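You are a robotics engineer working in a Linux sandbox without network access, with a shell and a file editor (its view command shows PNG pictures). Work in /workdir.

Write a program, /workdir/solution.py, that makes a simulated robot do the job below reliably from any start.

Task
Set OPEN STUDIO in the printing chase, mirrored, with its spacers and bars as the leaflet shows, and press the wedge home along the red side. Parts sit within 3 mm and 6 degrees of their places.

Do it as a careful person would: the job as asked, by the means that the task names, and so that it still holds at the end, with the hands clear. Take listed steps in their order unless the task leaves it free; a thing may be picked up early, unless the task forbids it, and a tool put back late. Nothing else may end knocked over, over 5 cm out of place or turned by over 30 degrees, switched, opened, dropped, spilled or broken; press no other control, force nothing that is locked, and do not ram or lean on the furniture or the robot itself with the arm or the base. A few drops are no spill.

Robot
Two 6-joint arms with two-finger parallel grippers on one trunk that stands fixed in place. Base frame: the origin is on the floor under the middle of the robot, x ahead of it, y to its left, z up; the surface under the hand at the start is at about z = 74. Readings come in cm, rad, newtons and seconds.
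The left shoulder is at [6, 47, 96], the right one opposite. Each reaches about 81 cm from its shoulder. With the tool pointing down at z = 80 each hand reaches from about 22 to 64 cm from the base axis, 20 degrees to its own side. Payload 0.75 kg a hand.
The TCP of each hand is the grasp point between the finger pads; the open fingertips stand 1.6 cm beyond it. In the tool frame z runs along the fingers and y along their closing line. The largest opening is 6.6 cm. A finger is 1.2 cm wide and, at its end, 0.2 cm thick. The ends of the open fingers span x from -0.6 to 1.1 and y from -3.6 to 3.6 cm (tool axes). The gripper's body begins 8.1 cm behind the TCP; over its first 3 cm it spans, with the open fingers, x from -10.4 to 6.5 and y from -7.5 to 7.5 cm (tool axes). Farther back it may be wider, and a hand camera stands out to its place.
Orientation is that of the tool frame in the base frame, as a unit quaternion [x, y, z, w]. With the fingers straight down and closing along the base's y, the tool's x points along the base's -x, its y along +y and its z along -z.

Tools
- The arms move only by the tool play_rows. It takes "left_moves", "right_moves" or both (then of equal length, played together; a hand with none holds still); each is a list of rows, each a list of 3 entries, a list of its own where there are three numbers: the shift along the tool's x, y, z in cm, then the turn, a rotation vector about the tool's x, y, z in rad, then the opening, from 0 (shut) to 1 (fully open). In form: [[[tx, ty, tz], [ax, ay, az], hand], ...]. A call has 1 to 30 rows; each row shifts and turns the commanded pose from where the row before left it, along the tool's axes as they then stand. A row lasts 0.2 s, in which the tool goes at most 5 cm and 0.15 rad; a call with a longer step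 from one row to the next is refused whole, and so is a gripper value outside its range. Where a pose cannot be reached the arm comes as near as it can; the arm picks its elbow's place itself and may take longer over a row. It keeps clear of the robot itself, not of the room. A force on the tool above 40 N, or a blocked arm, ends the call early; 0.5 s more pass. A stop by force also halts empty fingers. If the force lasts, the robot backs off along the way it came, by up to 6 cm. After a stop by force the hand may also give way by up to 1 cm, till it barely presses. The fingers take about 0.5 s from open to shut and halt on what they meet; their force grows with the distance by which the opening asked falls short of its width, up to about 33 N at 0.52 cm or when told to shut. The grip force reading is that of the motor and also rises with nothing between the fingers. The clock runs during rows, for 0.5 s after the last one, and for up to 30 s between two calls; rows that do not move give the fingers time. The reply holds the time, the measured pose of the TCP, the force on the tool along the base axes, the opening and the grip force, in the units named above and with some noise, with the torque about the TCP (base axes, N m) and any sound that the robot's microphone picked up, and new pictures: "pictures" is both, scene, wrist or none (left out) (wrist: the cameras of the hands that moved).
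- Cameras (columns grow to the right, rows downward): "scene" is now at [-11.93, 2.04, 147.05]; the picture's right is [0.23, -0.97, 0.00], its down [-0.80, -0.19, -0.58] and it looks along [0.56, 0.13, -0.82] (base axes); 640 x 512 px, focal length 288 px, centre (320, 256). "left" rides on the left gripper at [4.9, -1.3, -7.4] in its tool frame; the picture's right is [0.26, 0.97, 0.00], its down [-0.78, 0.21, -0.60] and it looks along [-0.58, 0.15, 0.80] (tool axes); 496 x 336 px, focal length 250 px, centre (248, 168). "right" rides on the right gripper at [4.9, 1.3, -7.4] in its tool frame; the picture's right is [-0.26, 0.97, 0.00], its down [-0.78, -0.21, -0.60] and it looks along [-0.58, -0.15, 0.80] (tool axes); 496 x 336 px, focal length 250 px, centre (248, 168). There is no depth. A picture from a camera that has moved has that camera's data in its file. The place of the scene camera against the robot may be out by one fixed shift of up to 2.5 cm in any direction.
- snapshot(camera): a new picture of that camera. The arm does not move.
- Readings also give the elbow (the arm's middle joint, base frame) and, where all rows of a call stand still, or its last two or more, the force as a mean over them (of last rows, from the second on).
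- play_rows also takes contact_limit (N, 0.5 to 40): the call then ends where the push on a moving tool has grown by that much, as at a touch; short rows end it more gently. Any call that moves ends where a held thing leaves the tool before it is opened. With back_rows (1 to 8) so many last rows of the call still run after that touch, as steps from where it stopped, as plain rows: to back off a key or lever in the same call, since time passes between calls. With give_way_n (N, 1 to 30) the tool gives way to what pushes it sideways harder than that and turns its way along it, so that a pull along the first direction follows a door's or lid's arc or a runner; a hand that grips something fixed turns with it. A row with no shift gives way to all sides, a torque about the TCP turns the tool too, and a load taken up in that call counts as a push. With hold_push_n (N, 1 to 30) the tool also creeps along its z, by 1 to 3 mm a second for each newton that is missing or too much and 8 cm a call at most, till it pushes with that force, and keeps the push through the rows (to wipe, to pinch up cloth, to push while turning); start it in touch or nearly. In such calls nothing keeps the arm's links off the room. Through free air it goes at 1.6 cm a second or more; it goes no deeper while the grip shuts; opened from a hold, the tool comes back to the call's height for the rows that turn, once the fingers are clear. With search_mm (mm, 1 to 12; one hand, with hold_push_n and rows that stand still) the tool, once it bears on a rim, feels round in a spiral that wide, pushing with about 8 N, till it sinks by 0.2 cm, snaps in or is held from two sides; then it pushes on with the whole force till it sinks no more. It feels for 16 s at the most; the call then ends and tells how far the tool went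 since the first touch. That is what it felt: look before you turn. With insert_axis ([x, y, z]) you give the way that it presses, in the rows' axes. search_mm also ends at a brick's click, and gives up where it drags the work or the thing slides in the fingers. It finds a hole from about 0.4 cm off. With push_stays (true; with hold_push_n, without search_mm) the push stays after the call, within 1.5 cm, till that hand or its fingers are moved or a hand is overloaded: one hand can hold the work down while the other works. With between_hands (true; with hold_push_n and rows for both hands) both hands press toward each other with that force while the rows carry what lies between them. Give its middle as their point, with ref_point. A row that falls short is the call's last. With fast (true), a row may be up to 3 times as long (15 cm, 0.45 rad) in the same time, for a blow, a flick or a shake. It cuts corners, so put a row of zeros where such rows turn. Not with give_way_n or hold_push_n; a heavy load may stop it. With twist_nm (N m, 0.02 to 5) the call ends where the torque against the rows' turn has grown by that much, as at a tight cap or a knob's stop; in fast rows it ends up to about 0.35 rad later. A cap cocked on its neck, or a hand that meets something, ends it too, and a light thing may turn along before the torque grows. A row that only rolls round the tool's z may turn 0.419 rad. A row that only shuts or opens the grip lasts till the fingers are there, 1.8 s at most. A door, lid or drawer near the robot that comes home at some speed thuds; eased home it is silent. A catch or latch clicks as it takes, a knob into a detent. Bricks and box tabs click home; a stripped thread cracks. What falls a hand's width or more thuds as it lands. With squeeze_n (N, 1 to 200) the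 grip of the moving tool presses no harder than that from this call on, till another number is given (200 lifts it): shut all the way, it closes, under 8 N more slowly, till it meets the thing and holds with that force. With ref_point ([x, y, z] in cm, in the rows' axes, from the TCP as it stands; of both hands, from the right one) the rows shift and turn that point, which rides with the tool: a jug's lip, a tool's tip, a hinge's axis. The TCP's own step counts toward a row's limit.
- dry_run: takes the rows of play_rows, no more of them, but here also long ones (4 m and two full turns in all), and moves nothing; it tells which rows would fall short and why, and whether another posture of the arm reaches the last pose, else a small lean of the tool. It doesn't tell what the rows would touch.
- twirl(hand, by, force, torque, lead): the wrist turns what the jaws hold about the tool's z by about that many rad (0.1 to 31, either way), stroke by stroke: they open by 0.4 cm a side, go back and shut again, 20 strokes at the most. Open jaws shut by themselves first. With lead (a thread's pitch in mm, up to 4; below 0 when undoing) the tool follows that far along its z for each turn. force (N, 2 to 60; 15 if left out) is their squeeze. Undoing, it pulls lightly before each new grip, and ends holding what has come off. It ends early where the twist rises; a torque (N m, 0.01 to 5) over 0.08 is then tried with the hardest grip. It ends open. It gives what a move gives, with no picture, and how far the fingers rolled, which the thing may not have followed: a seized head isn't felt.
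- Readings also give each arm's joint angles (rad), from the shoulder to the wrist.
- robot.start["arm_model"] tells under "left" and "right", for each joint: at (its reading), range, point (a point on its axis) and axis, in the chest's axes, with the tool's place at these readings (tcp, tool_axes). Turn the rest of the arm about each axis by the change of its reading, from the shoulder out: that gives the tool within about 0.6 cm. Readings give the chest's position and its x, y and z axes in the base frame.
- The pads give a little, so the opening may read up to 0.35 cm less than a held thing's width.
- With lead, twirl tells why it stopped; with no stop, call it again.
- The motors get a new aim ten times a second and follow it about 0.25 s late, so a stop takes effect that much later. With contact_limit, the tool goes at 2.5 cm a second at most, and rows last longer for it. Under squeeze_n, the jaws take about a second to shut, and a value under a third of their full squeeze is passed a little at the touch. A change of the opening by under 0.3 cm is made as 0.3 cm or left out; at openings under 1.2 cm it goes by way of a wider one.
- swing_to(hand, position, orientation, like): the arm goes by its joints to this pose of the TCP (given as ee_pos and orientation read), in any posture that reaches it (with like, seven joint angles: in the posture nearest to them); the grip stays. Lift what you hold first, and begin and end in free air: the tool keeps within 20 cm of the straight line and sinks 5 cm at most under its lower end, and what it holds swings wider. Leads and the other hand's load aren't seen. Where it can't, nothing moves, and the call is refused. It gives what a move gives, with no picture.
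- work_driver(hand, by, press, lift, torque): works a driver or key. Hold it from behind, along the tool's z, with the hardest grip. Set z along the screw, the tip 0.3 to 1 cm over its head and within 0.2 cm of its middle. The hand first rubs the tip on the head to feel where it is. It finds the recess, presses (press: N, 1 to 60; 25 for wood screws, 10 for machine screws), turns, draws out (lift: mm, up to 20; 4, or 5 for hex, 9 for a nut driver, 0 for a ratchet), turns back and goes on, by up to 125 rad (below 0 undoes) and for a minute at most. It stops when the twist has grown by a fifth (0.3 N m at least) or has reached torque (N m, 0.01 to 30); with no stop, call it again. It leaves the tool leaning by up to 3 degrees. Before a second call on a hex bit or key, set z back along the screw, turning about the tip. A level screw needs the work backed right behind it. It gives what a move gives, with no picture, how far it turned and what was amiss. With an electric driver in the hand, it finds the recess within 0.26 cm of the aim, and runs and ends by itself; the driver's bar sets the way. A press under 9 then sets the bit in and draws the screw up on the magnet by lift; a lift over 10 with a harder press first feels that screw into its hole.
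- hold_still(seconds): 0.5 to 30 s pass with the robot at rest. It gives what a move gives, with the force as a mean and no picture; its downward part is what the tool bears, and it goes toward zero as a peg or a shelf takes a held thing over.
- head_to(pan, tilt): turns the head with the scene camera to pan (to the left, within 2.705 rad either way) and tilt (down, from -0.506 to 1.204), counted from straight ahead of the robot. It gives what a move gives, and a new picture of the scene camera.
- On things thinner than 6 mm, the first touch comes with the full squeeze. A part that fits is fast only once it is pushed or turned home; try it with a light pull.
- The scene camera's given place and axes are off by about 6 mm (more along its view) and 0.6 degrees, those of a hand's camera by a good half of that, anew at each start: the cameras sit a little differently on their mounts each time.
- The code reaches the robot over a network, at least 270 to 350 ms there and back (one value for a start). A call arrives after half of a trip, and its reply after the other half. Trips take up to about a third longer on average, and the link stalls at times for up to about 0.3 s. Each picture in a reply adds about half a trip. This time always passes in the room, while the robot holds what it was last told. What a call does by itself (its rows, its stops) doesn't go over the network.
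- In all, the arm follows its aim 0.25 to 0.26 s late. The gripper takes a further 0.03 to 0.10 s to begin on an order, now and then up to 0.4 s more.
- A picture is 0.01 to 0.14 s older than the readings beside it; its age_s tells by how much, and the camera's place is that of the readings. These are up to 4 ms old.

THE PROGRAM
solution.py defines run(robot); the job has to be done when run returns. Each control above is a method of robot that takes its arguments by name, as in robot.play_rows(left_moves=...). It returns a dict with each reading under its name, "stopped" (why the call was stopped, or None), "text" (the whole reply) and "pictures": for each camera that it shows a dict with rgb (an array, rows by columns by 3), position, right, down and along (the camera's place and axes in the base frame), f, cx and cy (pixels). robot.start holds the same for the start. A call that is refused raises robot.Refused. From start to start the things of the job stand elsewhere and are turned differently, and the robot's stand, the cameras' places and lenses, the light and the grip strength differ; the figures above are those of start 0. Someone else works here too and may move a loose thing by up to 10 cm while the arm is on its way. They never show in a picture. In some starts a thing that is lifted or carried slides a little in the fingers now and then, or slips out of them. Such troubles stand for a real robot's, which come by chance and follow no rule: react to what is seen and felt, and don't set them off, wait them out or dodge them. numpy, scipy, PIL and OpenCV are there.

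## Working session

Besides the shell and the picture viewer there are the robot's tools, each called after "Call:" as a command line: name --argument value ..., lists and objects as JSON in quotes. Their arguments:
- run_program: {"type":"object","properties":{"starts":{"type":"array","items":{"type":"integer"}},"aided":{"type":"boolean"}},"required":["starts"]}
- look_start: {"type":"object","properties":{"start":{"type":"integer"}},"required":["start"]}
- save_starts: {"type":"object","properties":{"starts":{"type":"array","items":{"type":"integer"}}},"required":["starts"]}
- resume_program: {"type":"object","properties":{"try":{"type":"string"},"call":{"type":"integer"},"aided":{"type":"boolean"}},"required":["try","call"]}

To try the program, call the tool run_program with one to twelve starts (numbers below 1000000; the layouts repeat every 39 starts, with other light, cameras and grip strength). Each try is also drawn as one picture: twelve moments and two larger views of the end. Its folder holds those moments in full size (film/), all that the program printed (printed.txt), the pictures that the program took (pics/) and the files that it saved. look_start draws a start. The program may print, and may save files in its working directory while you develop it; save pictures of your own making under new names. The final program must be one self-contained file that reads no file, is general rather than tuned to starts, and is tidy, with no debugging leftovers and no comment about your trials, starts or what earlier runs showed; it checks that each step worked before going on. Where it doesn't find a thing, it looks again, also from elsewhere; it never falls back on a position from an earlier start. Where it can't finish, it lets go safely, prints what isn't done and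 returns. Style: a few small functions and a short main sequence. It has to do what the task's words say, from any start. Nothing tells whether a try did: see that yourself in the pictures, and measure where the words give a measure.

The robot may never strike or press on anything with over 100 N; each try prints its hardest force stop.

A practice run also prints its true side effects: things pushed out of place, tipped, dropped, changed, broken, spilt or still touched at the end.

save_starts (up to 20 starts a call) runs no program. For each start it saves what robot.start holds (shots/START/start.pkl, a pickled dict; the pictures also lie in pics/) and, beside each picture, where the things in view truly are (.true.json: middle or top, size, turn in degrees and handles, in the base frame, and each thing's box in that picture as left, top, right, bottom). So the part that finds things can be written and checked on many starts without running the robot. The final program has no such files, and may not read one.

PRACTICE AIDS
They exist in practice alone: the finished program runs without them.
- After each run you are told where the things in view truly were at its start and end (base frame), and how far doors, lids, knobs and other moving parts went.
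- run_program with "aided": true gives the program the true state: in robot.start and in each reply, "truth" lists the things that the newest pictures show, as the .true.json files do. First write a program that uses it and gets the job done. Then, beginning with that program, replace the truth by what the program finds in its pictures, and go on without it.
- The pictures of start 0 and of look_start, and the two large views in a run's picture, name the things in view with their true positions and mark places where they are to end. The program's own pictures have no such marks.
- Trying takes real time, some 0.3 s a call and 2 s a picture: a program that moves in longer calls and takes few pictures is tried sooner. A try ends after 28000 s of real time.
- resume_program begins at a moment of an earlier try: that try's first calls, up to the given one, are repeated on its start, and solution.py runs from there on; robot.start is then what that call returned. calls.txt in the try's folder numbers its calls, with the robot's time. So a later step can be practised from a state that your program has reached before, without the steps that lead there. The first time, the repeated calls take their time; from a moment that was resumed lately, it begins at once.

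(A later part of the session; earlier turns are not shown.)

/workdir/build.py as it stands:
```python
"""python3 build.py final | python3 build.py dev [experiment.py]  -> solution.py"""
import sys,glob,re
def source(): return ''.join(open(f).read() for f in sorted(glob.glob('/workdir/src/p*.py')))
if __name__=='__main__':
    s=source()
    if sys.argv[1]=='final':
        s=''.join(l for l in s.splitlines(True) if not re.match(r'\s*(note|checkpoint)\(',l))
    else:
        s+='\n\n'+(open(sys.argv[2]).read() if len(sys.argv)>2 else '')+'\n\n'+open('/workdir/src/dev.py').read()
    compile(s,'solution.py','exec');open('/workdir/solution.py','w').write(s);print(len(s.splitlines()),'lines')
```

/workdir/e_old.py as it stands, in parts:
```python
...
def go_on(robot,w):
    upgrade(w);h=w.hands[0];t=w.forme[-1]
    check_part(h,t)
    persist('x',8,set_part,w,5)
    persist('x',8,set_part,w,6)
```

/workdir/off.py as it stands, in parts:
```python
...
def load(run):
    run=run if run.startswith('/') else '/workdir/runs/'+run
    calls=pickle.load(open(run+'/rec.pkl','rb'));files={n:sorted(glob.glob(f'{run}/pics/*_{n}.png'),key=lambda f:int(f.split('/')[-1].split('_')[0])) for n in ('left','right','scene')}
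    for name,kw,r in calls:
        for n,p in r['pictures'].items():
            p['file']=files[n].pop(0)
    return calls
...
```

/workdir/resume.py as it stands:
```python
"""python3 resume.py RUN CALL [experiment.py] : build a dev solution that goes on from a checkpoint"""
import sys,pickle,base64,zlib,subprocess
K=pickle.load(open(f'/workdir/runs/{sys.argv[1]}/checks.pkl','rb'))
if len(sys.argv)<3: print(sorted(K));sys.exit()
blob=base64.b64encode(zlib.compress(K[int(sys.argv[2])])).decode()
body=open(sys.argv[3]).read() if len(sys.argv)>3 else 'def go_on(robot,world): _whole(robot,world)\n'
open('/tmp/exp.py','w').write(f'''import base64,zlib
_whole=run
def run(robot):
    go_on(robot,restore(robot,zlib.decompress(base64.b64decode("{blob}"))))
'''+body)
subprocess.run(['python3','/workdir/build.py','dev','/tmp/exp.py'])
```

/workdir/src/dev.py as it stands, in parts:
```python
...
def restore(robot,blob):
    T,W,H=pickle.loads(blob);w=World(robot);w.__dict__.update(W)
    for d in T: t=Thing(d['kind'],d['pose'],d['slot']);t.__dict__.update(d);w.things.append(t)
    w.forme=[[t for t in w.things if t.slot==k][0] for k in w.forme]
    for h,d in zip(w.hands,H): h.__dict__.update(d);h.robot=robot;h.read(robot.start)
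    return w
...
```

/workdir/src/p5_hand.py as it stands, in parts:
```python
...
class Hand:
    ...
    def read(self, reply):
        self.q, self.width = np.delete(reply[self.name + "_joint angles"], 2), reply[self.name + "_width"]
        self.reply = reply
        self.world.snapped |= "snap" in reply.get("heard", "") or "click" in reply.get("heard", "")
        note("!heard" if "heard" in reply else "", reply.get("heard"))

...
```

```bash
cd /workdir && cat src/p4_world.py; ls runs; python3 resume.py 024_start0; python3 resume.py 024_start3
```

```text
# ---------------------------------------------------------------- the world: arm errors and things in one filter

STOCK = dict.fromkeys(SHAPES, 1) | {"O": 2, "spacer": 2, "bar": 2}
SURE = 0.88                                                 # belief that leaves no doubt of what a thing is
SLOTS = 32                                                  # things that the filter has room for
LETTERS = tuple("OPENSTUDI")
PARTS = ("spacer", "bar", "wedge")
BOARDS = ("letter board", "bar board")
FLAT_KINDS = ("chase", "leaflet", *BOARDS)
ARM_ERRORS = np.repeat([0.045, 0.01, 0.6, 0.01, 0.3, 0.012, 0.12, 0.005], [6, 4, 3, 3, 3, 3, 3, 3])
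SLID = np.array([0.3, 0.3, 0.002, 0.0002, 0.0002, 0.05])    # deviations of a thing that was pushed on its base
TUMBLED = np.array([0.4, 0.4, 0.3, 0.15, 0.15, 0.15])       # and of one that may have tipped as well


class Thing:
    def __init__(self, kind, pose, slot):
        self.kind, self.pose, self.slot = kind, pose, slot
        self.cells = slice(56 + 6 * slot, 62 + 6 * slot)
        self.flat = kind in FLAT_KINDS      # known to lie flat on what is under it
        self.seen = -1                      # number of the last picture that showed it
        self.misses = 0                     # pictures since then that should have shown it
        self.sightings = 0
        self.rating = 0                     # the best belief that a picture gave it
        self.detail = 0                     # pixels a cm in the best picture that told what it is
        self.held = self.placed = self.inspected = self.gauged = self.staged = self.pressed = False

    @property
    def shape(self):
        return SHAPES[self.kind]

    @property
    def sure(self):
        confirmed = self.rating > SURE and not self.misses and (self.inspected or not self.fallen)
        return self.held or self.kind == "leaflet" or confirmed

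    @property
    def fallen(self):
        return self.shape.colour_at(self.pose) == "brown"

    @property
    def upright(self):
        return self.pose[2, 2] > 0.75

    @property
    def position(self):
        return self.pose[:3, 3]


class World:
    """A Kalman filter over the errors of both arms (28 numbers each) and the poses of all things."""

    def __init__(self, robot):
        self.errors, self.things, self.count = np.zeros(56), [], 0
        self.covariance = np.diag(np.r_[ARM_ERRORS, ARM_ERRORS, np.zeros(6 * SLOTS)] ** 2)
        self.home = None                    # where the chase stood
        self.forme = []                     # the parts in the chase, in the order of setting
        self.snapped = False                # whether the wedge was heard to go home
        self.hands = [Hand(robot, self, name) for name in SIDES]

    @property
    def chase(self):
        return self.all("chase")[0]

    def lacks(self, kind):
        return len([thing for thing in self.all(kind) if thing.sure]) < STOCK[kind]

    def shown(self, kind):
        """Whether the last picture showed a thing of this kind."""
        return any(thing.seen == self.count for thing in self.all(kind))

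    def all(self, kind):
        """The things of a kind, the surest first."""
        things = [thing for thing in self.things if thing.kind == kind]
        return sorted(things, key=lambda thing: (thing.misses, not thing.sure, -thing.rating))

    def loose(self):
        """The parts that are still to be set."""
        return [thing for thing in self.things if thing.kind in LETTERS + PARTS and not thing.placed]

    def in_chase(self, thing):
        return (np.abs(apply(inv(self.chase.pose), thing.position)[:2]) < INNER + 1.5).all()

    def placed(self, *without):
        return [(thing.shape, thing.pose) for thing in self.things if thing not in without]

    def add(self, kind, pose, deviations):
        slot = min(set(range(len(self.things) + 1)) - {thing.slot for thing in self.things})
        self.things.append(Thing(kind, pose, slot))
        self.reset(self.things[-1], pose, deviations)
        return self.things[-1]

    def reset(self, thing, pose, deviations):
        thing.pose = max(pose @ thing.shape.alike, key=lambda pose: round(pose[2, 2], 3))
        thing.flat, thing.misses, thing.sightings = thing.kind in FLAT_KINDS, 0, 0
        self.covariance[thing.cells] = self.covariance[:, thing.cells] = 0
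        self.loosen(thing, deviations)

    def lodge(self, thing, seat):
        """A part has been put at about this pose in the chase, and shares the chase's uncertainty from now on."""
        chase, tie = self.chase, np.eye(len(self.covariance))
        poses = chase.pose @ seat @ thing.shape.alike
        thing.pose = min(poses, key=lambda pose: norm(twist_between(thing.pose, pose)[3:]))
        thing.flat, thing.placed, thing.misses = True, True, 0
        tie[thing.cells] = lever(thing.position - chase.position) @ tie[chase.cells]
        self.covariance = tie @ self.covariance @ tie.T
        self.loosen(thing, (0.2, 0.2, 0.04, 0.004, 0.004, 0.1 / thing.shape.radius))

    def loosen(self, thing, deviations):
        self.covariance[thing.cells, thing.cells] += np.diag(np.square(deviations))

    def slide_chase(self, pose, deviation):
        """The chase has been pushed to about this pose, with all that is in it."""
        chase, slopes = self.chase, np.zeros((len(self.covariance), 6))
        motion = pose @ inv(chase.pose)
        for thing in self.things:
            if thing is chase or thing.placed:
                thing.pose = motion @ thing.pose
                slopes[thing.cells] = lever(thing.position - pose[:3, 3]) * SLID * (1, 1, 0, 0, 0, 0.5) * deviation / 0.3
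                self.loosen(thing, SLID * 0.3 * thing.placed)
        self.covariance += slopes @ slopes.T

    def correct(self, slopes, residual, noise):
        gain = self.covariance @ slopes.T @ inv(slopes @ self.covariance @ slopes.T + noise)
        keep, step = np.eye(len(gain)) - gain @ slopes, gain @ residual
        self.covariance = keep @ self.covariance @ keep.T + gain @ noise @ gain.T
        self.errors += step[:56]
        for thing in self.things:
            thing.pose = nudged(thing.pose, step[thing.cells])

    def drift(self, hand, travel):
        """Let the part of an arm's error that no model explains change with the joints' travel."""
        cells, kept = slice(hand.cells.stop - 6, hand.cells.stop), np.exp(-travel - 0.01)
        self.errors[cells] *= kept
        self.covariance[cells] *= kept
        self.covariance[:, cells] *= kept
        self.covariance[cells, cells] += np.diag(ARM_ERRORS[-6:] ** 2) * (1 - kept ** 2)

    def view_slopes(self, hand, thing):
        """How a thing's pose, as the hand's camera sees it, depends on the state; and its covariance."""
        slopes = np.zeros((6, len(self.covariance)))
        slopes[:, thing.cells] = np.eye(6)
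        slopes[:, hand.cells] = -lever(thing.position - hand.pose[:3, 3]) @ hand.error_slopes()
        return slopes, slopes @ self.covariance @ slopes.T + 1e-9 * np.eye(6)

    def absorb(self, hand, picture, thing, match, rating):
        """Take a match into the filter.  A thing that is not where it was has been moved."""
        slopes, spread = self.view_slopes(hand, thing)
        noise = inv(match.weight + np.diag([0.1, 0.1, 0.1, 1, 1, 1]))
        pose = min(match.pose @ thing.shape.alike, key=lambda pose: norm(twist_between(thing.pose, pose)[3:]))
        residual = twist_between(thing.pose, pose) + noise @ match.pull
        noise = noise * np.interp(match.score, (0.5, 0.8), (9, 1)) + np.diag(np.repeat([0.02, 0.003], 3) ** 2)
        if thing.kind in FLAT_KINDS[1:]:        # their outlines are too often hidden to be trusted far
            noise = noise + np.diag([0.4, 0.4, 3, 0.3, 0.3, 0.03]) ** 2
        surprise = residual @ inv(spread + noise) @ residual
        if surprise > 25:
            slide = np.abs(residual) * (SLID > 0.01)
            thing.flat &= thing.kind in FLAT_KINDS or residual @ inv(spread + noise + np.diag(slide ** 2)) @ residual < 25
            self.loosen(thing, slide if thing.flat else np.abs(residual) + TUMBLED)
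        note("absorb", thing, match, rating, surprise)
        self.correct(slopes, residual, noise)
        thing.seen, thing.misses, thing.sightings = self.count, 0, thing.sightings + 1
        thing.rating = max(thing.rating, rating)
        self.flatten(thing)
        picture.pose = hand.pose @ hand.mount

    def ground(self, position):
        """Height of what a part at this position would lie on."""
        for thing in self.things:
            inside = np.abs(apply(inv(thing.pose), position)[:2])
            if thing.kind == "chase" and (inside < INNER).all():
                return thing.position[2] + FLOOR
            if thing.kind in BOARDS and (inside < thing.shape.half[:2]).all():
                return TABLE + MAT_HEIGHT
        return TABLE

    def flatten(self, thing):
        """Once a thing is clearly lying flat, hold its height and tilt to that."""
        level = levelled(thing.pose)
        level[2, 3] = self.ground(thing.position) + thing.shape.height(level)
        residual, slopes = twist_between(thing.pose, level)[2:5], np.eye(len(self.covariance))[thing.cells][2:5]
        spread = slopes @ self.covariance @ slopes.T + np.diag([0.06, 0.006, 0.006]) ** 2
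        sure = thing.sightings > 1 and (spread.diagonal() < (0.04, 0.002, 0.002)).all()
        if sure and not thing.flat and residual @ inv(spread) @ residual < 9:
            self.correct(slopes, residual, np.diag([0.03, 0.002, 0.002]) ** 2)
            thing.flat = True

    def expected(self, hand, picture, thing):
        """Match of a known thing where it should be, with its belief and the share of it in view."""
        others, distance = self.placed(thing), norm(thing.position - picture.eye)
        in_view = picture.sees(apply(thing.pose, thing.shape.corners * 0.9), Solids(others)).mean()
        spread = self.view_slopes(hand, thing)[1]
        blur = np.sqrt(spread.diagonal() @ np.repeat([1, thing.shape.radius ** 2], 3)) * picture.focal / distance
        if blur > 30 + thing.shape.radius or (thing.shape.radius < 4 and (in_view < 0.3 or distance > 40)):
            return None, 0, 0
        match = fit(picture, thing.shape, thing.pose, spread, others, search=blur > 3)
        if match.count < (45 if thing.kind == "chase" else 25 if thing.kind in BOARDS else 14):
            return None, 0, 0
        return match, belief(picture, thing.shape, match, others), in_view

    def track(self, hand, picture, thing):
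        """Look for a known thing where it should be, then a little farther round."""
        (match, rating, in_view), others = self.expected(hand, picture, thing), self.placed(thing)
        if match is None:
            return
        if rating < 0.75 and in_view > 0.45 and thing.kind not in FLAT_KINDS[1:]:
            spread = self.view_slopes(hand, thing)[1] + np.diag((SLID * 1.5 if thing.flat else TUMBLED) ** 2)
            second = fit(picture, thing.shape, thing.pose, spread, others)
            better = belief(picture, thing.shape, second, others)
            if better > max(rating + 0.12, 0.7) and not (thing.placed and sticks_in(thing.shape, second.pose, others)):
                match, rating = second, better
        if thing.kind not in FLAT_KINDS and not thing.placed and rating > 0.3:
            match, rating = self.reread(picture, thing, match, rating)
        known = thing.rating > SURE and match.count > 30 and match.score > (0.62 if thing.kind == "chase" else 0.7)
        if known or (rating > 0.62 and match.score > 0.5):
            self.absorb(hand, picture, thing, match, rating)
        elif in_view > 0.8 and norm(thing.position - picture.eye) < 32 and thing.kind not in FLAT_KINDS[1:]:
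            thing.misses += 1
        note("track", thing, match, rating, in_view)

    def reread(self, picture, thing, match, rating):
        """Let the most detailed picture so far decide what a thing is and which way round it lies."""
        others = self.placed(thing)
        detail = detail_of(picture, thing.shape, match.pose, others)
        if detail > thing.detail:
            better, kind, other = recognise(picture, thing.kind, match.pose, others, search=False)
            if better > 0.74:
                thing.detail = detail
                turned = min(norm(twist_between(match.pose, pose)[3:]) for pose in other.pose @ thing.shape.alike) > 1
                if kind != thing.kind or turned:
                    note("reread", thing, kind, other, rating, better, detail)
                    thing.kind = kind
                    self.reset(thing, other.pose, TUMBLED * 3)
                    return other, better
        return match, rating

    def examine(self, thing, first, second):
        """Tell from pictures from two sides whether a part in the chase lies flat or is perched on an edge."""
        shape, level, others = thing.shape, levelled(thing.pose), self.placed(thing)
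        level[2, 3] = self.chase.position[2] + FLOOR + shape.height(level)

        def weigh(pose, lift, tilt):
            spread, scores = np.diag([0.25, 0.25, lift, tilt, tilt, 0.1 / shape.radius]) ** 2, []
            for picture in (first, second, first):
                match = fit(picture, shape, pose, spread, others, search=len(scores) < 2)
                pose, scores = match.pose, scores + [match.score]
                spread = inv(inv(spread) + match.weight) + np.diag(np.repeat([0.05, 0.005], 3)) ** 2
            return np.mean(scores[1:]), pose
        sides = [(level[:3, axis] * sign, 2 * shape.half[axis]) for axis in (0, 1) for sign in (1, -1)]
        perches = [nudged(level, np.r_[rise / 2 * Z, np.cross(way, Z) * min(rise / length, 0.6)])
                   for way, length in sides for rise in (0.7, 1.3)]
        flat, _ = weigh(level, 0.06, 0.01)
        perched, pose = max((weigh(pose, 0.1, 0.1 / shape.radius) for pose in perches), key=FIRST)
        note("!examine", thing, flat, perched, twist_between(level, pose))
        if perched > flat + 0.1:
            self.reset(thing, pose, TUMBLED * 0.5)
        thing.misses = 2 * (max(flat, perched) < 0.62)

    def observe(self, hand, picture):
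        """Track all known things in a picture, the best landmarks first, and forget the false ones."""
        def worth(thing):
            match, rating, _ = self.expected(hand, picture, thing)
            return 0 if match is None or thing.kind in FLAT_KINDS[1:] else min(rating, match.score) * match.count ** 0.15
        due = [thing for thing in (self.things if hand.oriented else self.all("chase"))
               if not thing.held and thing.seen < self.count]
        for thing in sorted(due, key=worth, reverse=True):
            self.track(hand, picture, thing)
        if sum(thing.placed and thing.seen == self.count for thing in self.things) > 1:
            self.chase.seen = self.count        # it also shows by the parts in it
        self.things = [thing for thing in self.things
                       if thing.misses < 1 + 2 * (thing.rating > SURE) or thing.placed or thing is self.chase]

    def discover(self, hand, picture, spots):
        """Check spots against the picture, and take in the things that they turn out to be."""
        camera = picture.pose
        found = [recognise(picture, kind, pose, self.trusted(kind)) for _, kind, pose in spots
                 if not self.taken(picture, kind, pose)]
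        for rating, kind, match in sorted(found, key=lambda result: -result[0]):
            match.pose = picture.pose @ inv(camera) @ match.pose
            plain = in_plain_view(picture, SHAPES[kind], match) and not self.taken(picture, kind, match.pose)
            note("found" if plain else "unfit", kind, match, rating)
            if plain and rating > (0.62 if kind in BOARDS else SURE if kind == "chase" else 0.74):
                self.adopt(hand, picture, kind, match, rating)

    def trusted(self, kind):
        """Shapes and poses of the things that a new find of this kind must not clash with."""
        return [(thing.shape, thing.pose) for thing in self.things
                if thing.sure and not kind == thing.kind in FLAT_KINDS]

    def taken(self, picture, kind, pose):
        """Whether a thing of this kind at this pose would stick in others, or is explained by them."""
        core, eye = apply(pose, grid(*[(-0.6, 0, 0.6)] * 3) * SHAPES[kind].half), picture.eye
        if kind in FLAT_KINDS:
            flat = [(thing.shape, thing.pose) for thing in self.things if kind != thing.kind in FLAT_KINDS]
            return (Solids(flat).distance(core) < 0.9).mean() > 0.1
        behind, others = eye + (core - eye) * (TABLE + 0.9 - eye[2]) / (core[:, 2:] - eye[2]), self.trusted(kind)
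        return Solids(others).hide(eye, behind).mean() > 0.65 or sticks_in(SHAPES[kind], pose, others)

    def adopt(self, hand, picture, kind, match, rating):
        """A find takes the place of a doubtful thing there, or of a lost one of its kind, or is a new one."""
        pose, deviations, shape = match.pose, TUMBLED * 3, SHAPES[kind]
        if kind in FLAT_KINDS:
            pose, deviations = shift(*pose[:2, 3], TABLE + shape.half[2]) @ turn(Z, heading(pose)), SLID * 15
        if kind == "chase" and self.shown(kind):
            return
        rivals = [thing for thing in self.things if kind == thing.kind in BOARDS
                  or not (thing.sure or thing.kind in FLAT_KINDS or kind in FLAT_KINDS)
                  and Solids([(shape, pose)]).distance(apply(thing.pose, thing.shape.corners * 0.4)).min() < 0.3]
        if any(thing.rating > rating and not thing.misses for thing in rivals):
            return
        self.things = [thing for thing in self.things if thing not in rivals]
        lost = [thing for thing in self.all(kind) if thing.misses or kind in FLAT_KINDS]
        if not lost and len(self.things) == SLOTS:
            return
        thing = lost[-1] if lost else self.add(kind, pose, deviations)
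        if kind == "chase" and self.forme:
            self.slide_chase(pose, 1.5)
        elif kind not in FLAT_KINDS or norm(twist_between(thing.pose, pose) * (1, 1, 1, 9, 9, 9)) > 6:
            thing.placed = thing.gauged = thing.inspected = thing.staged = False
            thing.detail = detail_of(picture, shape, match.pose, self.placed(thing))
            self.reset(thing, pose, deviations)
        self.absorb(hand, picture, thing, match, rating)


def detail_of(picture, shape, pose, others):
    """Pixels a cm on a thing's top, or on a letter's face or foot; less if that is seen aslant or in part."""
    sight, up = picture.eye - pose[:3, 3], Z if shape.glyph is None else pose[:3, 2]
    top = apply(pose, grid(*[(-0.9, 0, 0.9)] * 3) * shape.half)
    shown = picture.sees(top[np.argsort(-top[:, 2])[:9]], Solids(others)).mean()
    return picture.focal * abs(sight @ up) / (sight @ sight) * shown ** 2


def sticks_in(shape, pose, others):
    core = apply(pose, grid(*[(-0.6, 0, 0.6)] * 3) * shape.half)
    return (Solids(others).distance(core + 0.3 * Z) < 0).mean() > 0.15


def levelled(pose):
    """The pose turned by the least angle that stands one of its axes upright."""
    axis = pose[:3, np.abs(pose[2, :3]).argmax()]
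    spin = np.cross(axis * np.sign(axis[2]), Z)
    return nudged(pose, np.r_[0, 0, 0, spin * np.arcsin(min(norm(spin), 1)) / (norm(spin) + 1e-12)])


def in_plain_view(picture, shape, match):
    """Whether a find lies on the table and enough of it shows to tell what it is."""
    foot = match.pose[2, 3] - shape.height(match.pose) - TABLE
    level = np.abs(match.pose[2, :3]).max() > (0.93 if shape.colour_at(match.pose) == "brown" else 0.75)
    shown = picture.sees(apply(match.pose, grid(*[(-0.9, 0, 0.9)] * 3) * shape.half), Solids([])).mean()
    return shown > (0.5 if shape.colour == "grey" else 0.7) and (shape.radius > 8 or (-1 < foot < 1.9 and level))
003_start8
004_start0
005_start0
006_start0
006_start24
006_start5
007_start0
008_start0
008_start24
008_start5
009_start0
009_start5
010_start0
010_start5
011_start0
011_start5
012_start0
012_start1
013_start16
013_start2
013_start22
013_start25
013_start35
013_start4
013_start7
013_start9
014_start16
014_start22
014_start25
014_start3
014_start35
014_start7
015_start0
016_start13
017_start13
018_start13
018_start32
019_start32
020_start32
021_start0
021_start16
021_start22
021_start23
021_start24
021_start3
021_start35
021_start9
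022_start16
023_start0
023_start22
023_start23
023_start24
023_start3
023_start35
023_start36
023_start6
024_start0
024_start1
024_start2
024_start23
024_start3
024_start35
024_start36
024_start6
025_start3
026_start36
[63, 78, 87, 96, 105, 128, 156, 177, 197, 225, 248, 278, 307, 319, 346, 367, 390, 415, 437, 460, 480, 501, 538, 550, 562, 578, 580, 589, 591, 594, 596, 599, 601, 604, 642, 685, 699]
[88, 98, 118, 144, 165, 182, 205, 232, 245, 261, 287, 302, 328, 339, 365, 388, 421, 446, 470, 488, 517, 521]
```

```bash
cd /workdir && cat > resume.py <<'EOF'
"""python3 resume.py RUN | python3 resume.py RUN@CALL [RUN@CALL ...] [experiment.py] : dev solution that goes on from checkpoints"""
import sys,pickle,base64,zlib,subprocess
args=sys.argv[1:]
if '@' not in args[0]: print(sorted(pickle.load(open(f'/workdir/runs/{args[0]}/checks.pkl','rb'))));sys.exit()
body=open(args.pop()).read() if args[-1].endswith('.py') else 'def go_on(robot,world): _whole(robot,world)\n'
blobs=[]
for a in args:
    run,call=a.split('@');call=int(call)
    K=pickle.load(open(f'/workdir/runs/{run}/checks.pkl','rb'));r=pickle.load(open(f'/workdir/runs/{run}/rec.pkl','rb'))[call][2]
    blobs.append((list(r['left_joint angles'])+list(r['right_joint angles']),base64.b64encode(zlib.compress(K[call])).decode()))
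open('/tmp/exp.py','w').write(f'''import base64,zlib
_whole=run
_BLOBS={blobs!r}
def run(robot):
    q=np.r_[robot.start['left_joint angles'],robot.start['right_joint angles']]
    go_on(robot,restore(robot,zlib.decompress(base64.b64decode(min(_BLOBS,key=lambda b:norm(q-b[0]))[1]))))
'''+body)
subprocess.run(['python3','/workdir/build.py','dev','/tmp/exp.py'])
EOF
export OMP_NUM_THREADS=1; python3 resume.py 024_start0@699 024_start1@590 024_start3@521 024_start36@526; grep '!' runs/024_start1/log.txt | tail -22 | cut -c1-170; echo; grep '!' runs/024_start0/log.txt | tail -32 | cut -c1-170
```

```text
2271 lines
 547 !taking (42.92,-6.93,78.15 y-149.8 t34.3) left 0.52 (0.14,0.00,2.07 y180.0 t172.5)
 575 !examine wedge#19 0.92 0.95 [-0.07 -0.04  0.22  0.02  0.05  0.01]
 575 !set wedge#19 left 0.52 [-0.01 -0.2   0.1  -0.01 -0.   -0.  ] True true(0.0,-0.3,0.2 y0 t0) ch[36.5, 14.1]-89
 583 !press 12 (0.05,-5.09,2.46 y180.0 t179.6) [-1.4, 3.7, 13.5]
 584 !heard snap
 584 !press 20 (0.00,-5.12,2.37 y180.0 t179.7) [-2.6, 4.1, 19.5]
 590 !examine wedge#19 0.92 0.95 [-0.05 -0.03  0.04  0.01  0.06  0.01]
 590 !pressed [-0.04 -0.2   0.04 -0.   -0.   -0.01] True true(0.0,-0.3,0.1 y0 t0) ch[36.5, 14.1]-89
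 592 !chase (36.57,14.32,74.80 y-88.5 t0.1) (51.97,14.25,74.79 y-90.1 t0.1)
 602 !cut short stopped in row 11 (left hand): the force on the tool passed its limit at 40 N (the readings are from after the stop); the commanded pose is now the measur
 602 !trouble the left arm was stopped: stopped in row 11 (left hand): the force on the tool passed its limit at 40 N (the readings are from after the stop); the commande
 607 !chase (38.13,13.56,74.80 y-88.5 t0.1) (51.97,14.25,74.79 y-90.1 t0.1)
 615 !cut short stopped in row 14 (left hand): the force on the tool passed its limit at 40 N (the readings are from after the stop); the commanded pose is now the measur
 615 !trouble the left arm was stopped: stopped in row 14 (left hand): the force on the tool passed its limit at 40 N (the readings are from after the stop); the commande
 620 !chase (38.13,13.63,74.80 y-88.5 t0.1) (51.97,14.25,74.79 y-90.1 t0.1)
 626 !cut short stopped in row 19 (left hand): the force on the tool passed its limit at 40 N (the readings are from after the stop); the commanded pose is now the measur
 626 !trouble the left arm was stopped: stopped in row 19 (left hand): the force on the tool passed its limit at 40 N (the readings are from after the stop); the commande
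 647 !trouble the left hand does not find the chase
 667 !trouble the left hand does not find the chase
 687 !trouble the left hand does not find the chase
 707 !trouble the left hand does not find the chase
 727 !trouble the left hand does not find the chase

 577 !cut short stopped in row 9 (right hand): the held thing left the tool; the commanded pose is now the measured one []
 577 !trouble the right arm was stopped: stopped in row 9 (right hand): the held thing left the tool; the commanded pose is now the measured one
 577 !dropped wedge#19 (44.41,-7.05,80.53 y90.1 t1.3)
 589 !trouble the fingers missed the wedge
 594 !trouble the wedge is not where it was
 599 !trouble the wedge is not where it was
 601 !handover (48.96,-10.81,75.51 y-97.8 t99.0) right 1.58 (-3.75,1.44,0.00 y165.0 t90.0) (38.00,-12.19,78.50 y172.3 t35.0)
 604 !trouble the wedge lies otherwise than it seemed
 604 !handover (48.91,-10.84,75.63 y82.1 t89.2) right 1.38 (-4.85,1.58,0.00 y-0.0 t90.0) (38.00,-12.19,78.50 y172.1 t35.0)
 621 !taking (37.72,-12.25,78.50 y172.3 t36.5) left 0.84 (2.80,0.00,1.98 y180.0 t172.5)
 631 !trouble the left hand has met something
 642 !handover (34.22,-13.57,74.64 y-134.9 t90.2) right 1.03 (4.15,1.58,0.00 y-0.0 t90.0) (33.00,-12.19,78.50 y-134.9 t35.0)
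 655 !taking (33.05,-12.09,78.67 y-135.2 t35.2) left 0.30 (-0.35,0.00,2.04 y-0.0 t180.0)
 685 !examine wedge#19 0.95 0.92 [ 0.05  0.03  0.24 -0.01 -0.04 -0.  ]
 685 !set wedge#19 left 0.30 [ 0.02 -0.2   0.1   0.    0.    0.  ] True true(0.0,-0.2,0.2 y0 t0) ch[36.2, 3.9]-89
 692 !press 12 (0.01,-5.06,2.45 y179.8 t179.7) [-0.1, 2.0, 13.5]
 693 !heard snap
 693 !press 20 (-0.03,-5.04,2.40 y179.7 t179.6) [-2.1, 6.1, 21.5]
 699 !examine wedge#19 0.95 0.95 [-0.04 -0.04  0.02  0.01  0.06  0.01]
 699 !pressed [-0.03 -0.24  0.04 -0.   -0.   -0.01] True true(0.0,-0.2,0.1 y0 t0) ch[36.2, 3.9]-89
 701 !chase (36.76,3.87,74.82 y-89.1 t0.1) (52.08,3.75,74.79 y-90.8 t0.2)
 707 !cut short stopped in row 16 (left hand): the force on the tool passed its limit at 40 N (the readings are from after the stop); the commanded pose is now the measur
 707 !trouble the left arm was stopped: stopped in row 16 (left hand): the force on the tool passed its limit at 40 N (the readings are from after the stop); the commande
 711 !resync [-0.01 -0.   -0.03  0.    0.01 -0.  ]
 729 !trouble the left hand does not find the chase
 750 !trouble the left hand does not find the chase
 771 !trouble the left hand does not find the chase
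 773 !resync [-0.   -0.03  0.08  0.01 -0.04  0.01]
 793 !trouble the left hand does not find the chase
 814 !trouble the left hand does not find the chase
 835 !trouble the left hand does not find the chase
 856 !trouble the left hand does not find the chase
```

Call:
resume_program --try "024_start0" --call 699 --aided true

```text
start 0: the program ran to its end; ended at 1637 s after 24 calls; force stops 0; side effects: none; picture: runs/027_start0/film.png
truly, at the start (base frame, cm): printing chase middle [52.2, 4.0, 74.8], turned -90.0 degrees; metal spacer middle [46.2, -11.7, 75.6], turned 0.0 degrees; letter o block middle [55.9, 27.0, 76.0], turned -90.0 degrees; letter p block middle [39.8, 17.9, 75.2], turned 123.0 degrees; letter e block middle [55.9, 20.5, 76.0], turned -90.0 degrees; letter n block middle [43.5, 36.7, 75.6], turned 96.0 degrees; metal spacer middle [42.8, -19.7, 74.9], turned 58.0 degrees; spacing bar middle [58.4, -15.7, 75.6], turned -90.0 degrees; letter s block middle [36.4, 30.4, 75.2], turned -32.0 degrees; letter t block middle [66.3, 28.6, 75.2], turned 96.0 degrees; letter u block middle [48.5, 24.2, 76.0], turned -90.0 degrees; letter d block middle [53.8, 43.2, 75.2], turned 140.0 degrees; letter i block middle [55.9, 23.6, 76.0], turned -90.0 degrees; letter o block middle [48.5, 20.5, 76.0], turned -90.0 degrees; spacing bar middle [54.3, -15.7, 75.6], turned -90.0 degrees; locking wedge middle [50.3, -15.7, 76.1], turned -90.0 degrees
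truly, at the end (base frame, cm): printing chase middle [51.0, 3.3, 74.8], turned -90.0 degrees; metal spacer middle [55.1, -2.6, 75.2], turned 90.0 degrees; letter o block middle [50.0, 8.7, 75.6], turned 90.0 degrees; letter p block middle [55.1, 2.2, 75.6], turned -90.0 degrees; letter e block middle [55.1, 4.5, 75.6], turned -90.0 degrees; letter n block middle [55.1, 7.0, 75.6], turned -90.0 degrees; metal spacer middle [55.1, 9.3, 75.2], turned 90.0 degrees; spacing bar middle [47.4, 3.4, 75.2], turned -90.0 degrees; letter s block middle [50.0, -2.4, 75.6], turned 90.0 degrees; letter t block middle [50.0, -0.2, 75.6], turned -90.0 degrees; letter u block middle [50.0, 2.2, 75.6], turned -90.0 degrees; letter d block middle [50.0, 4.8, 75.6], turned -90.0 degrees; letter i block middle [50.0, 6.7, 75.6], turned -90.0 degrees; letter o block middle [55.1, -0.4, 75.6], turned -90.0 degrees; spacing bar middle [52.5, 3.3, 75.2], turned -90.0 degrees; locking wedge middle [45.9, 3.3, 75.8], turned 90.0 degrees
calls 25 pics 4 real 79s cpu 4s clock 1637
```

Call:
resume_program --try "024_start1" --call 590 --aided true

```text
start 1: the program ran to its end; ended at 1455 s after 38 calls; force stops 0; side effects: none; picture: runs/028_start1/film.png
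truly, at the start (base frame, cm): printing chase middle [52.2, 14.0, 74.8], turned -90.0 degrees; metal spacer middle [46.2, -1.7, 75.6], turned 0.0 degrees; letter o block middle [55.9, 37.0, 76.0], turned -90.0 degrees; letter p block middle [50.6, 25.5, 76.0], turned 92.0 degrees; letter e block middle [66.7, 41.9, 75.2], turned 27.0 degrees; letter n block middle [43.7, 51.7, 75.2], turned -68.0 degrees; metal spacer middle [41.0, -13.1, 74.8], turned -35.0 degrees; spacing bar middle [58.4, -5.7, 75.6], turned -90.0 degrees; letter s block middle [33.1, 30.4, 75.2], turned -123.0 degrees; letter t block middle [55.9, 26.8, 76.0], turned -90.0 degrees; letter u block middle [42.7, 29.6, 75.2], turned -23.0 degrees; letter d block middle [55.9, 45.4, 76.0], turned -90.0 degrees; letter i block middle [55.9, 33.6, 76.0], turned -90.0 degrees; letter o block middle [48.5, 30.5, 76.0], turned -90.0 degrees; spacing bar middle [54.3, -5.7, 75.6], turned -90.0 degrees; locking wedge middle [45.0, -7.3, 75.5], turned -179.0 degrees
truly, at the end (base frame, cm): printing chase middle [51.4, 13.2, 74.8], turned -90.0 degrees; metal spacer middle [55.4, 7.2, 75.2], turned -91.0 degrees; letter o block middle [50.4, 18.6, 75.6], turned 89.0 degrees; letter p block middle [55.4, 12.1, 75.6], turned -91.0 degrees; letter e block middle [55.5, 14.4, 75.6], turned -91.0 degrees; letter n block middle [55.5, 16.8, 75.6], turned 89.0 degrees; metal spacer middle [55.5, 19.1, 75.2], turned 89.0 degrees; spacing bar middle [47.8, 13.2, 75.2], turned 89.0 degrees; letter s block middle [50.3, 7.5, 75.6], turned 89.0 degrees; letter t block middle [50.3, 9.7, 75.6], turned -91.0 degrees; letter u block middle [50.3, 12.1, 75.6], turned -91.0 degrees; letter d block middle [50.4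, 14.7, 75.6], turned -91.0 degrees; letter i block middle [50.4, 16.6, 75.6], turned 89.0 degrees; letter o block middle [55.4, 9.5, 75.6], turned 89.0 degrees; spacing bar middle [52.9, 13.2, 75.2], turned -91.0 degrees; locking wedge middle [46.3, 13.2, 75.8], turned -91.0 degrees
calls 39 pics 6 real 111s cpu 5s clock 1455
```

Call:
resume_program --try "024_start3" --call 521 --aided true

```text
start 3: the program ran to its end; ended at 1827 s after 262 calls; force stops 0; side effects: none; picture: runs/029_start3/film.png
truly, at the start (base frame, cm): printing chase middle [52.2, -6.0, 74.8], turned -90.0 degrees; metal spacer middle [42.2, -22.9, 74.9], turned -157.0 degrees; letter o block middle [67.0, 21.1, 75.2], turned -150.0 degrees; letter p block middle [48.5, 6.9, 76.0], turned -90.0 degrees; letter e block middle [55.9, 16.3, 76.0], turned 57.0 degrees; letter n block middle [35.1, 22.7, 75.2], turned -59.0 degrees; metal spacer middle [45.7, -26.9, 75.6], turned -98.0 degrees; spacing bar middle [58.4, -25.7, 75.6], turned -90.0 degrees; letter s block middle [33.8, 13.2, 75.2], turned 13.0 degrees; letter t block middle [55.9, 6.8, 76.0], turned -90.0 degrees; letter u block middle [48.5, 14.2, 76.0], turned -90.0 degrees; letter d block middle [38.6, 31.7, 75.2], turned -148.0 degrees; letter i block middle [61.5, 22.5, 75.2], turned 45.0 degrees; letter o block middle [48.5, 10.5, 76.0], turned -90.0 degrees; spacing bar middle [54.3, -25.7, 75.6], turned -90.0 degrees; locking wedge middle [50.3, -25.7, 76.1], turned -90.0 degrees
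truly, at the end (base frame, cm): printing chase middle [51.5, -6.1, 74.8], turned -90.0 degrees; metal spacer middle [55.6, -0.2, 75.2], turned -90.0 degrees; letter o block middle [50.5, -0.7, 75.6], turned 90.0 degrees; letter p block middle [55.5, -7.3, 75.6], turned -90.0 degrees; letter e block middle [55.6, -5.1, 75.6], turned -90.0 degrees; letter n block middle [55.6, -2.6, 75.6], turned 90.0 degrees; metal spacer middle [55.5, -12.1, 75.2], turned 90.0 degrees; spacing bar middle [53.0, -6.2, 75.2], turned -90.0 degrees; letter s block middle [50.4, -11.9, 75.6], turned 90.0 degrees; letter t block middle [50.4, -9.6, 75.6], turned -90.0 degrees; letter u block middle [50.4, -7.2, 75.6], turned -90.0 degrees; letter d block middle [50.5, -4.7, 75.6], turned -90.0 degrees; letter i block middle [50.5, -2.7, 75.6], turned -90.0 degrees; letter o block middle [55.5, -9.9, 75.6], turned -90.0 degrees; spacing bar middle [47.9, -6.1, 75.2], turned 90.0 degrees; locking wedge middle [46.3, -6.1, 75.8], turned 90.0 degrees
  14 !trouble no room for the fingers beside the I
calls 263 pics 44 real 689s cpu 67s clock 1826
```

```bash
cd /workdir && grep -E '!|shove|eased' runs/027_start0/log.txt | cut -c1-150; echo; grep -E '!|shove|eased' runs/028_start1/log.txt | cut -c1-150; echo; grep -E '!|eased' runs/029_start3/log.txt | cut -c1-170
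```

```text
   2 !chase (36.75,3.88,74.82 y-89.1 t0.1) (52.08,3.75,74.79 y-90.8 t0.2)
   9 shove 1.12 2.80 [ 1.12  0.02 -0.1 ] [-9.3, 10.7, 2.0]
  10 shove 2.35 8.67 [ 2.35  0.44 -0.33] [-15.6, 9.8, 5.4]
  11 shove 2.14 14.01 [ 2.14  0.98 -0.53] [-19.7, 7.2, 2.1]
  12 shove -1.84 9.41 [-1.83 -0.74 -1.37] [-11.1, 5.8, 0.8]
  13 shove -0.84 7.32 [-0.83 -0.57 -1.3 ] [-17.2, 10.6, 7.6]
  14 shove 0.25 7.95 [ 0.26 -0.05 -1.19] [-15.9, 9.5, 8.3]
  15 shove -0.03 7.88 [-0.03  0.25 -1.25] [-12.8, 4.9, 3.6]
  16 shove 0.65 9.51 [ 0.66  0.53 -1.31] [-18.5, 7.0, 6.6]
  17 shove -0.94 7.16 [-0.93 -0.36 -1.41] [-10.1, 1.1, 1.8]
  22 !chase (51.48,3.22,74.79 y-90.3 t0.2) (52.08,3.75,74.79 y-90.8 t0.2)

   2 !chase (36.58,14.31,74.80 y-88.5 t0.1) (51.97,14.25,74.79 y-90.1 t0.1)
  11 shove 1.03 2.58 [ 1.03 -0.13 -0.  ] [-8.7, 6.9, 2.4]
  12 shove 1.92 7.37 [ 1.91  0.29 -0.22] [-15.9, 7.1, 8.1]
  13 shove 1.89 12.09 [ 1.88  0.93 -0.29] [-18.8, 4.6, 3.2]
  14 shove 0.80 14.10 [ 0.8   0.72 -0.61] [-20.2, 4.8, 3.5]
  15 shove -1.28 10.91 [-1.28 -0.3  -1.31] [-15.8, 4.6, 4.5]
  16 shove -0.75 9.04 [-0.76  0.1  -1.31] [-14.2, 5.6, 6.3]
  17 shove -0.07 8.87 [-0.08  0.44 -1.32] [-17.1, 6.7, 7.0]
  18 shove 0.08 9.06 [ 0.07  0.69 -1.38] [-14.6, 3.9, 7.0]
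  23 !chase (50.45,13.49,74.79 y-90.3 t0.1) (51.97,14.25,74.79 y-90.1 t0.1)
  29 shove 0.26 0.66 [ 0.19  0.18 -0.44] [-4.7, 4.4, 2.8]
  30 shove 1.54 4.52 [ 1.38  0.74 -0.03] [-12.4, 4.1, 1.4]
  31 shove 1.08 7.22 [ 0.99  0.44 -0.08] [-14.3, 3.0, 1.3]
  32 shove 0.26 7.86 [ 0.35 -0.24 -0.04] [-12.1, 1.9, 1.8]
  37 !chase (51.46,13.46,74.79 y-90.5 t0.1) (51.97,14.25,74.79 y-90.1 t0.1)

   0 !stage I#5 (35.64,-1.32,75.01 y109.2 t90.0) None 1000 None
   0 !drag I#5 (35.64,-1.32,75.01 y109.2 t90.0) [-0.93 -0.36  0.  ]
  12 !stage I#5 (35.56,-1.31,75.16 y97.2 t89.2) left 47.28 (34.47,7.30,74.75 y-82.8 t90.0)
  14 !trouble no room for the fingers beside the I
  14 !stage I#5 (35.59,-1.37,75.01 y87.2 t90.0) left 48.15 (34.47,7.30,74.75 y-92.8 t90.0)
  31 !stage I#5 (34.39,7.44,74.62 y117.6 t90.8) right 3.28 (34.47,-20.70,75.36 y131.2 t11.5)
  74 eased (-3.46,-1.15,1.06 y-0.1 t0.4) [-5.1, -8.7, 1.9]
  80 !examine I#5 0.80 0.81 [-0.02  0.05  0.07  0.01  0.01 -0.  ]
  80 !set I#5 right 1.35 [-0.15 -0.45  0.07  0.    0.    0.  ] True true(-0.2,-0.4,0.1 y0 t0) ch[35.8, -5.9]-91
  80 !stage O#13 (67.77,20.28,75.25 y27.3 t5.1) left 4.22 (55.47,31.80,75.25 y27.3 t0.0)
 122 eased (-5.37,-1.08,1.21 y0.2 t0.4) [-2.0, 4.4, 2.9]
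 128 !examine O#13 0.81 0.80 [ 0.04  0.06  0.09 -0.   -0.01  0.  ]
 128 !set O#13 left 1.70 [-0.05 -0.19  0.07  0.   -0.   -0.  ] True true(-0.1,-0.1,0.1 y0 t0) ch[35.8, -5.9]-91
 165 eased (0.01,-4.78,0.65 y0.1 t0.2) [0.5, 2.6, 1.7]
 171 !examine bar#18 0.96 0.96 [ 0.02  0.03  0.12 -0.01 -0.04  0.  ]
 171 !set bar#18 right 1.08 [ 0.09 -1.33  0.05  0.   -0.    0.01] True true(0.1,-1.3,0.0 y0 t90) ch[35.8, -5.9]-91
 185 !pushed bar#18 [-0.05 -0.14 -0.    0.    0.    0.  ] True true(-0.0,-0.1,0.0 y0 t90) ch[35.8, -5.9]-91
 204 eased (0.01,-5.11,1.17 y0.2 t0.3) [0.2, 2.2, 3.7]
 210 !examine wedge#19 0.99 1.00 [ 0.01  0.04  0.11 -0.01  0.01 -0.  ]
 210 !set wedge#19 right 0.30 [ 0.04 -0.18  0.08 -0.   -0.    0.  ] True true(-0.0,-0.2,0.2 y0 t0) ch[35.8, -5.9]-91
 216 !heard snap
 216 !press 12 (-0.17,-4.97,2.24 y179.9 t179.5) [-7.8, -11.1, 13.8]
 222 !examine wedge#19 0.97 0.96 [ 0.03  0.04  0.07 -0.01 -0.   -0.  ]
 222 !pressed [ 0.03 -0.21  0.04 -0.    0.    0.  ] True true(-0.0,-0.2,0.1 y0 t0) ch[35.8, -5.9]-91
 224 !chase (36.46,-6.41,74.80 y-91.8 t0.3) (52.47,-6.70,74.78 y-90.8 t0.3)
 246 !chase (50.95,-6.71,74.78 y-91.4 t0.3) (52.47,-6.70,74.78 y-90.8 t0.3)
 260 !chase (52.07,-6.82,74.78 y-90.8 t0.3) (52.47,-6.70,74.78 y-90.8 t0.3)
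```

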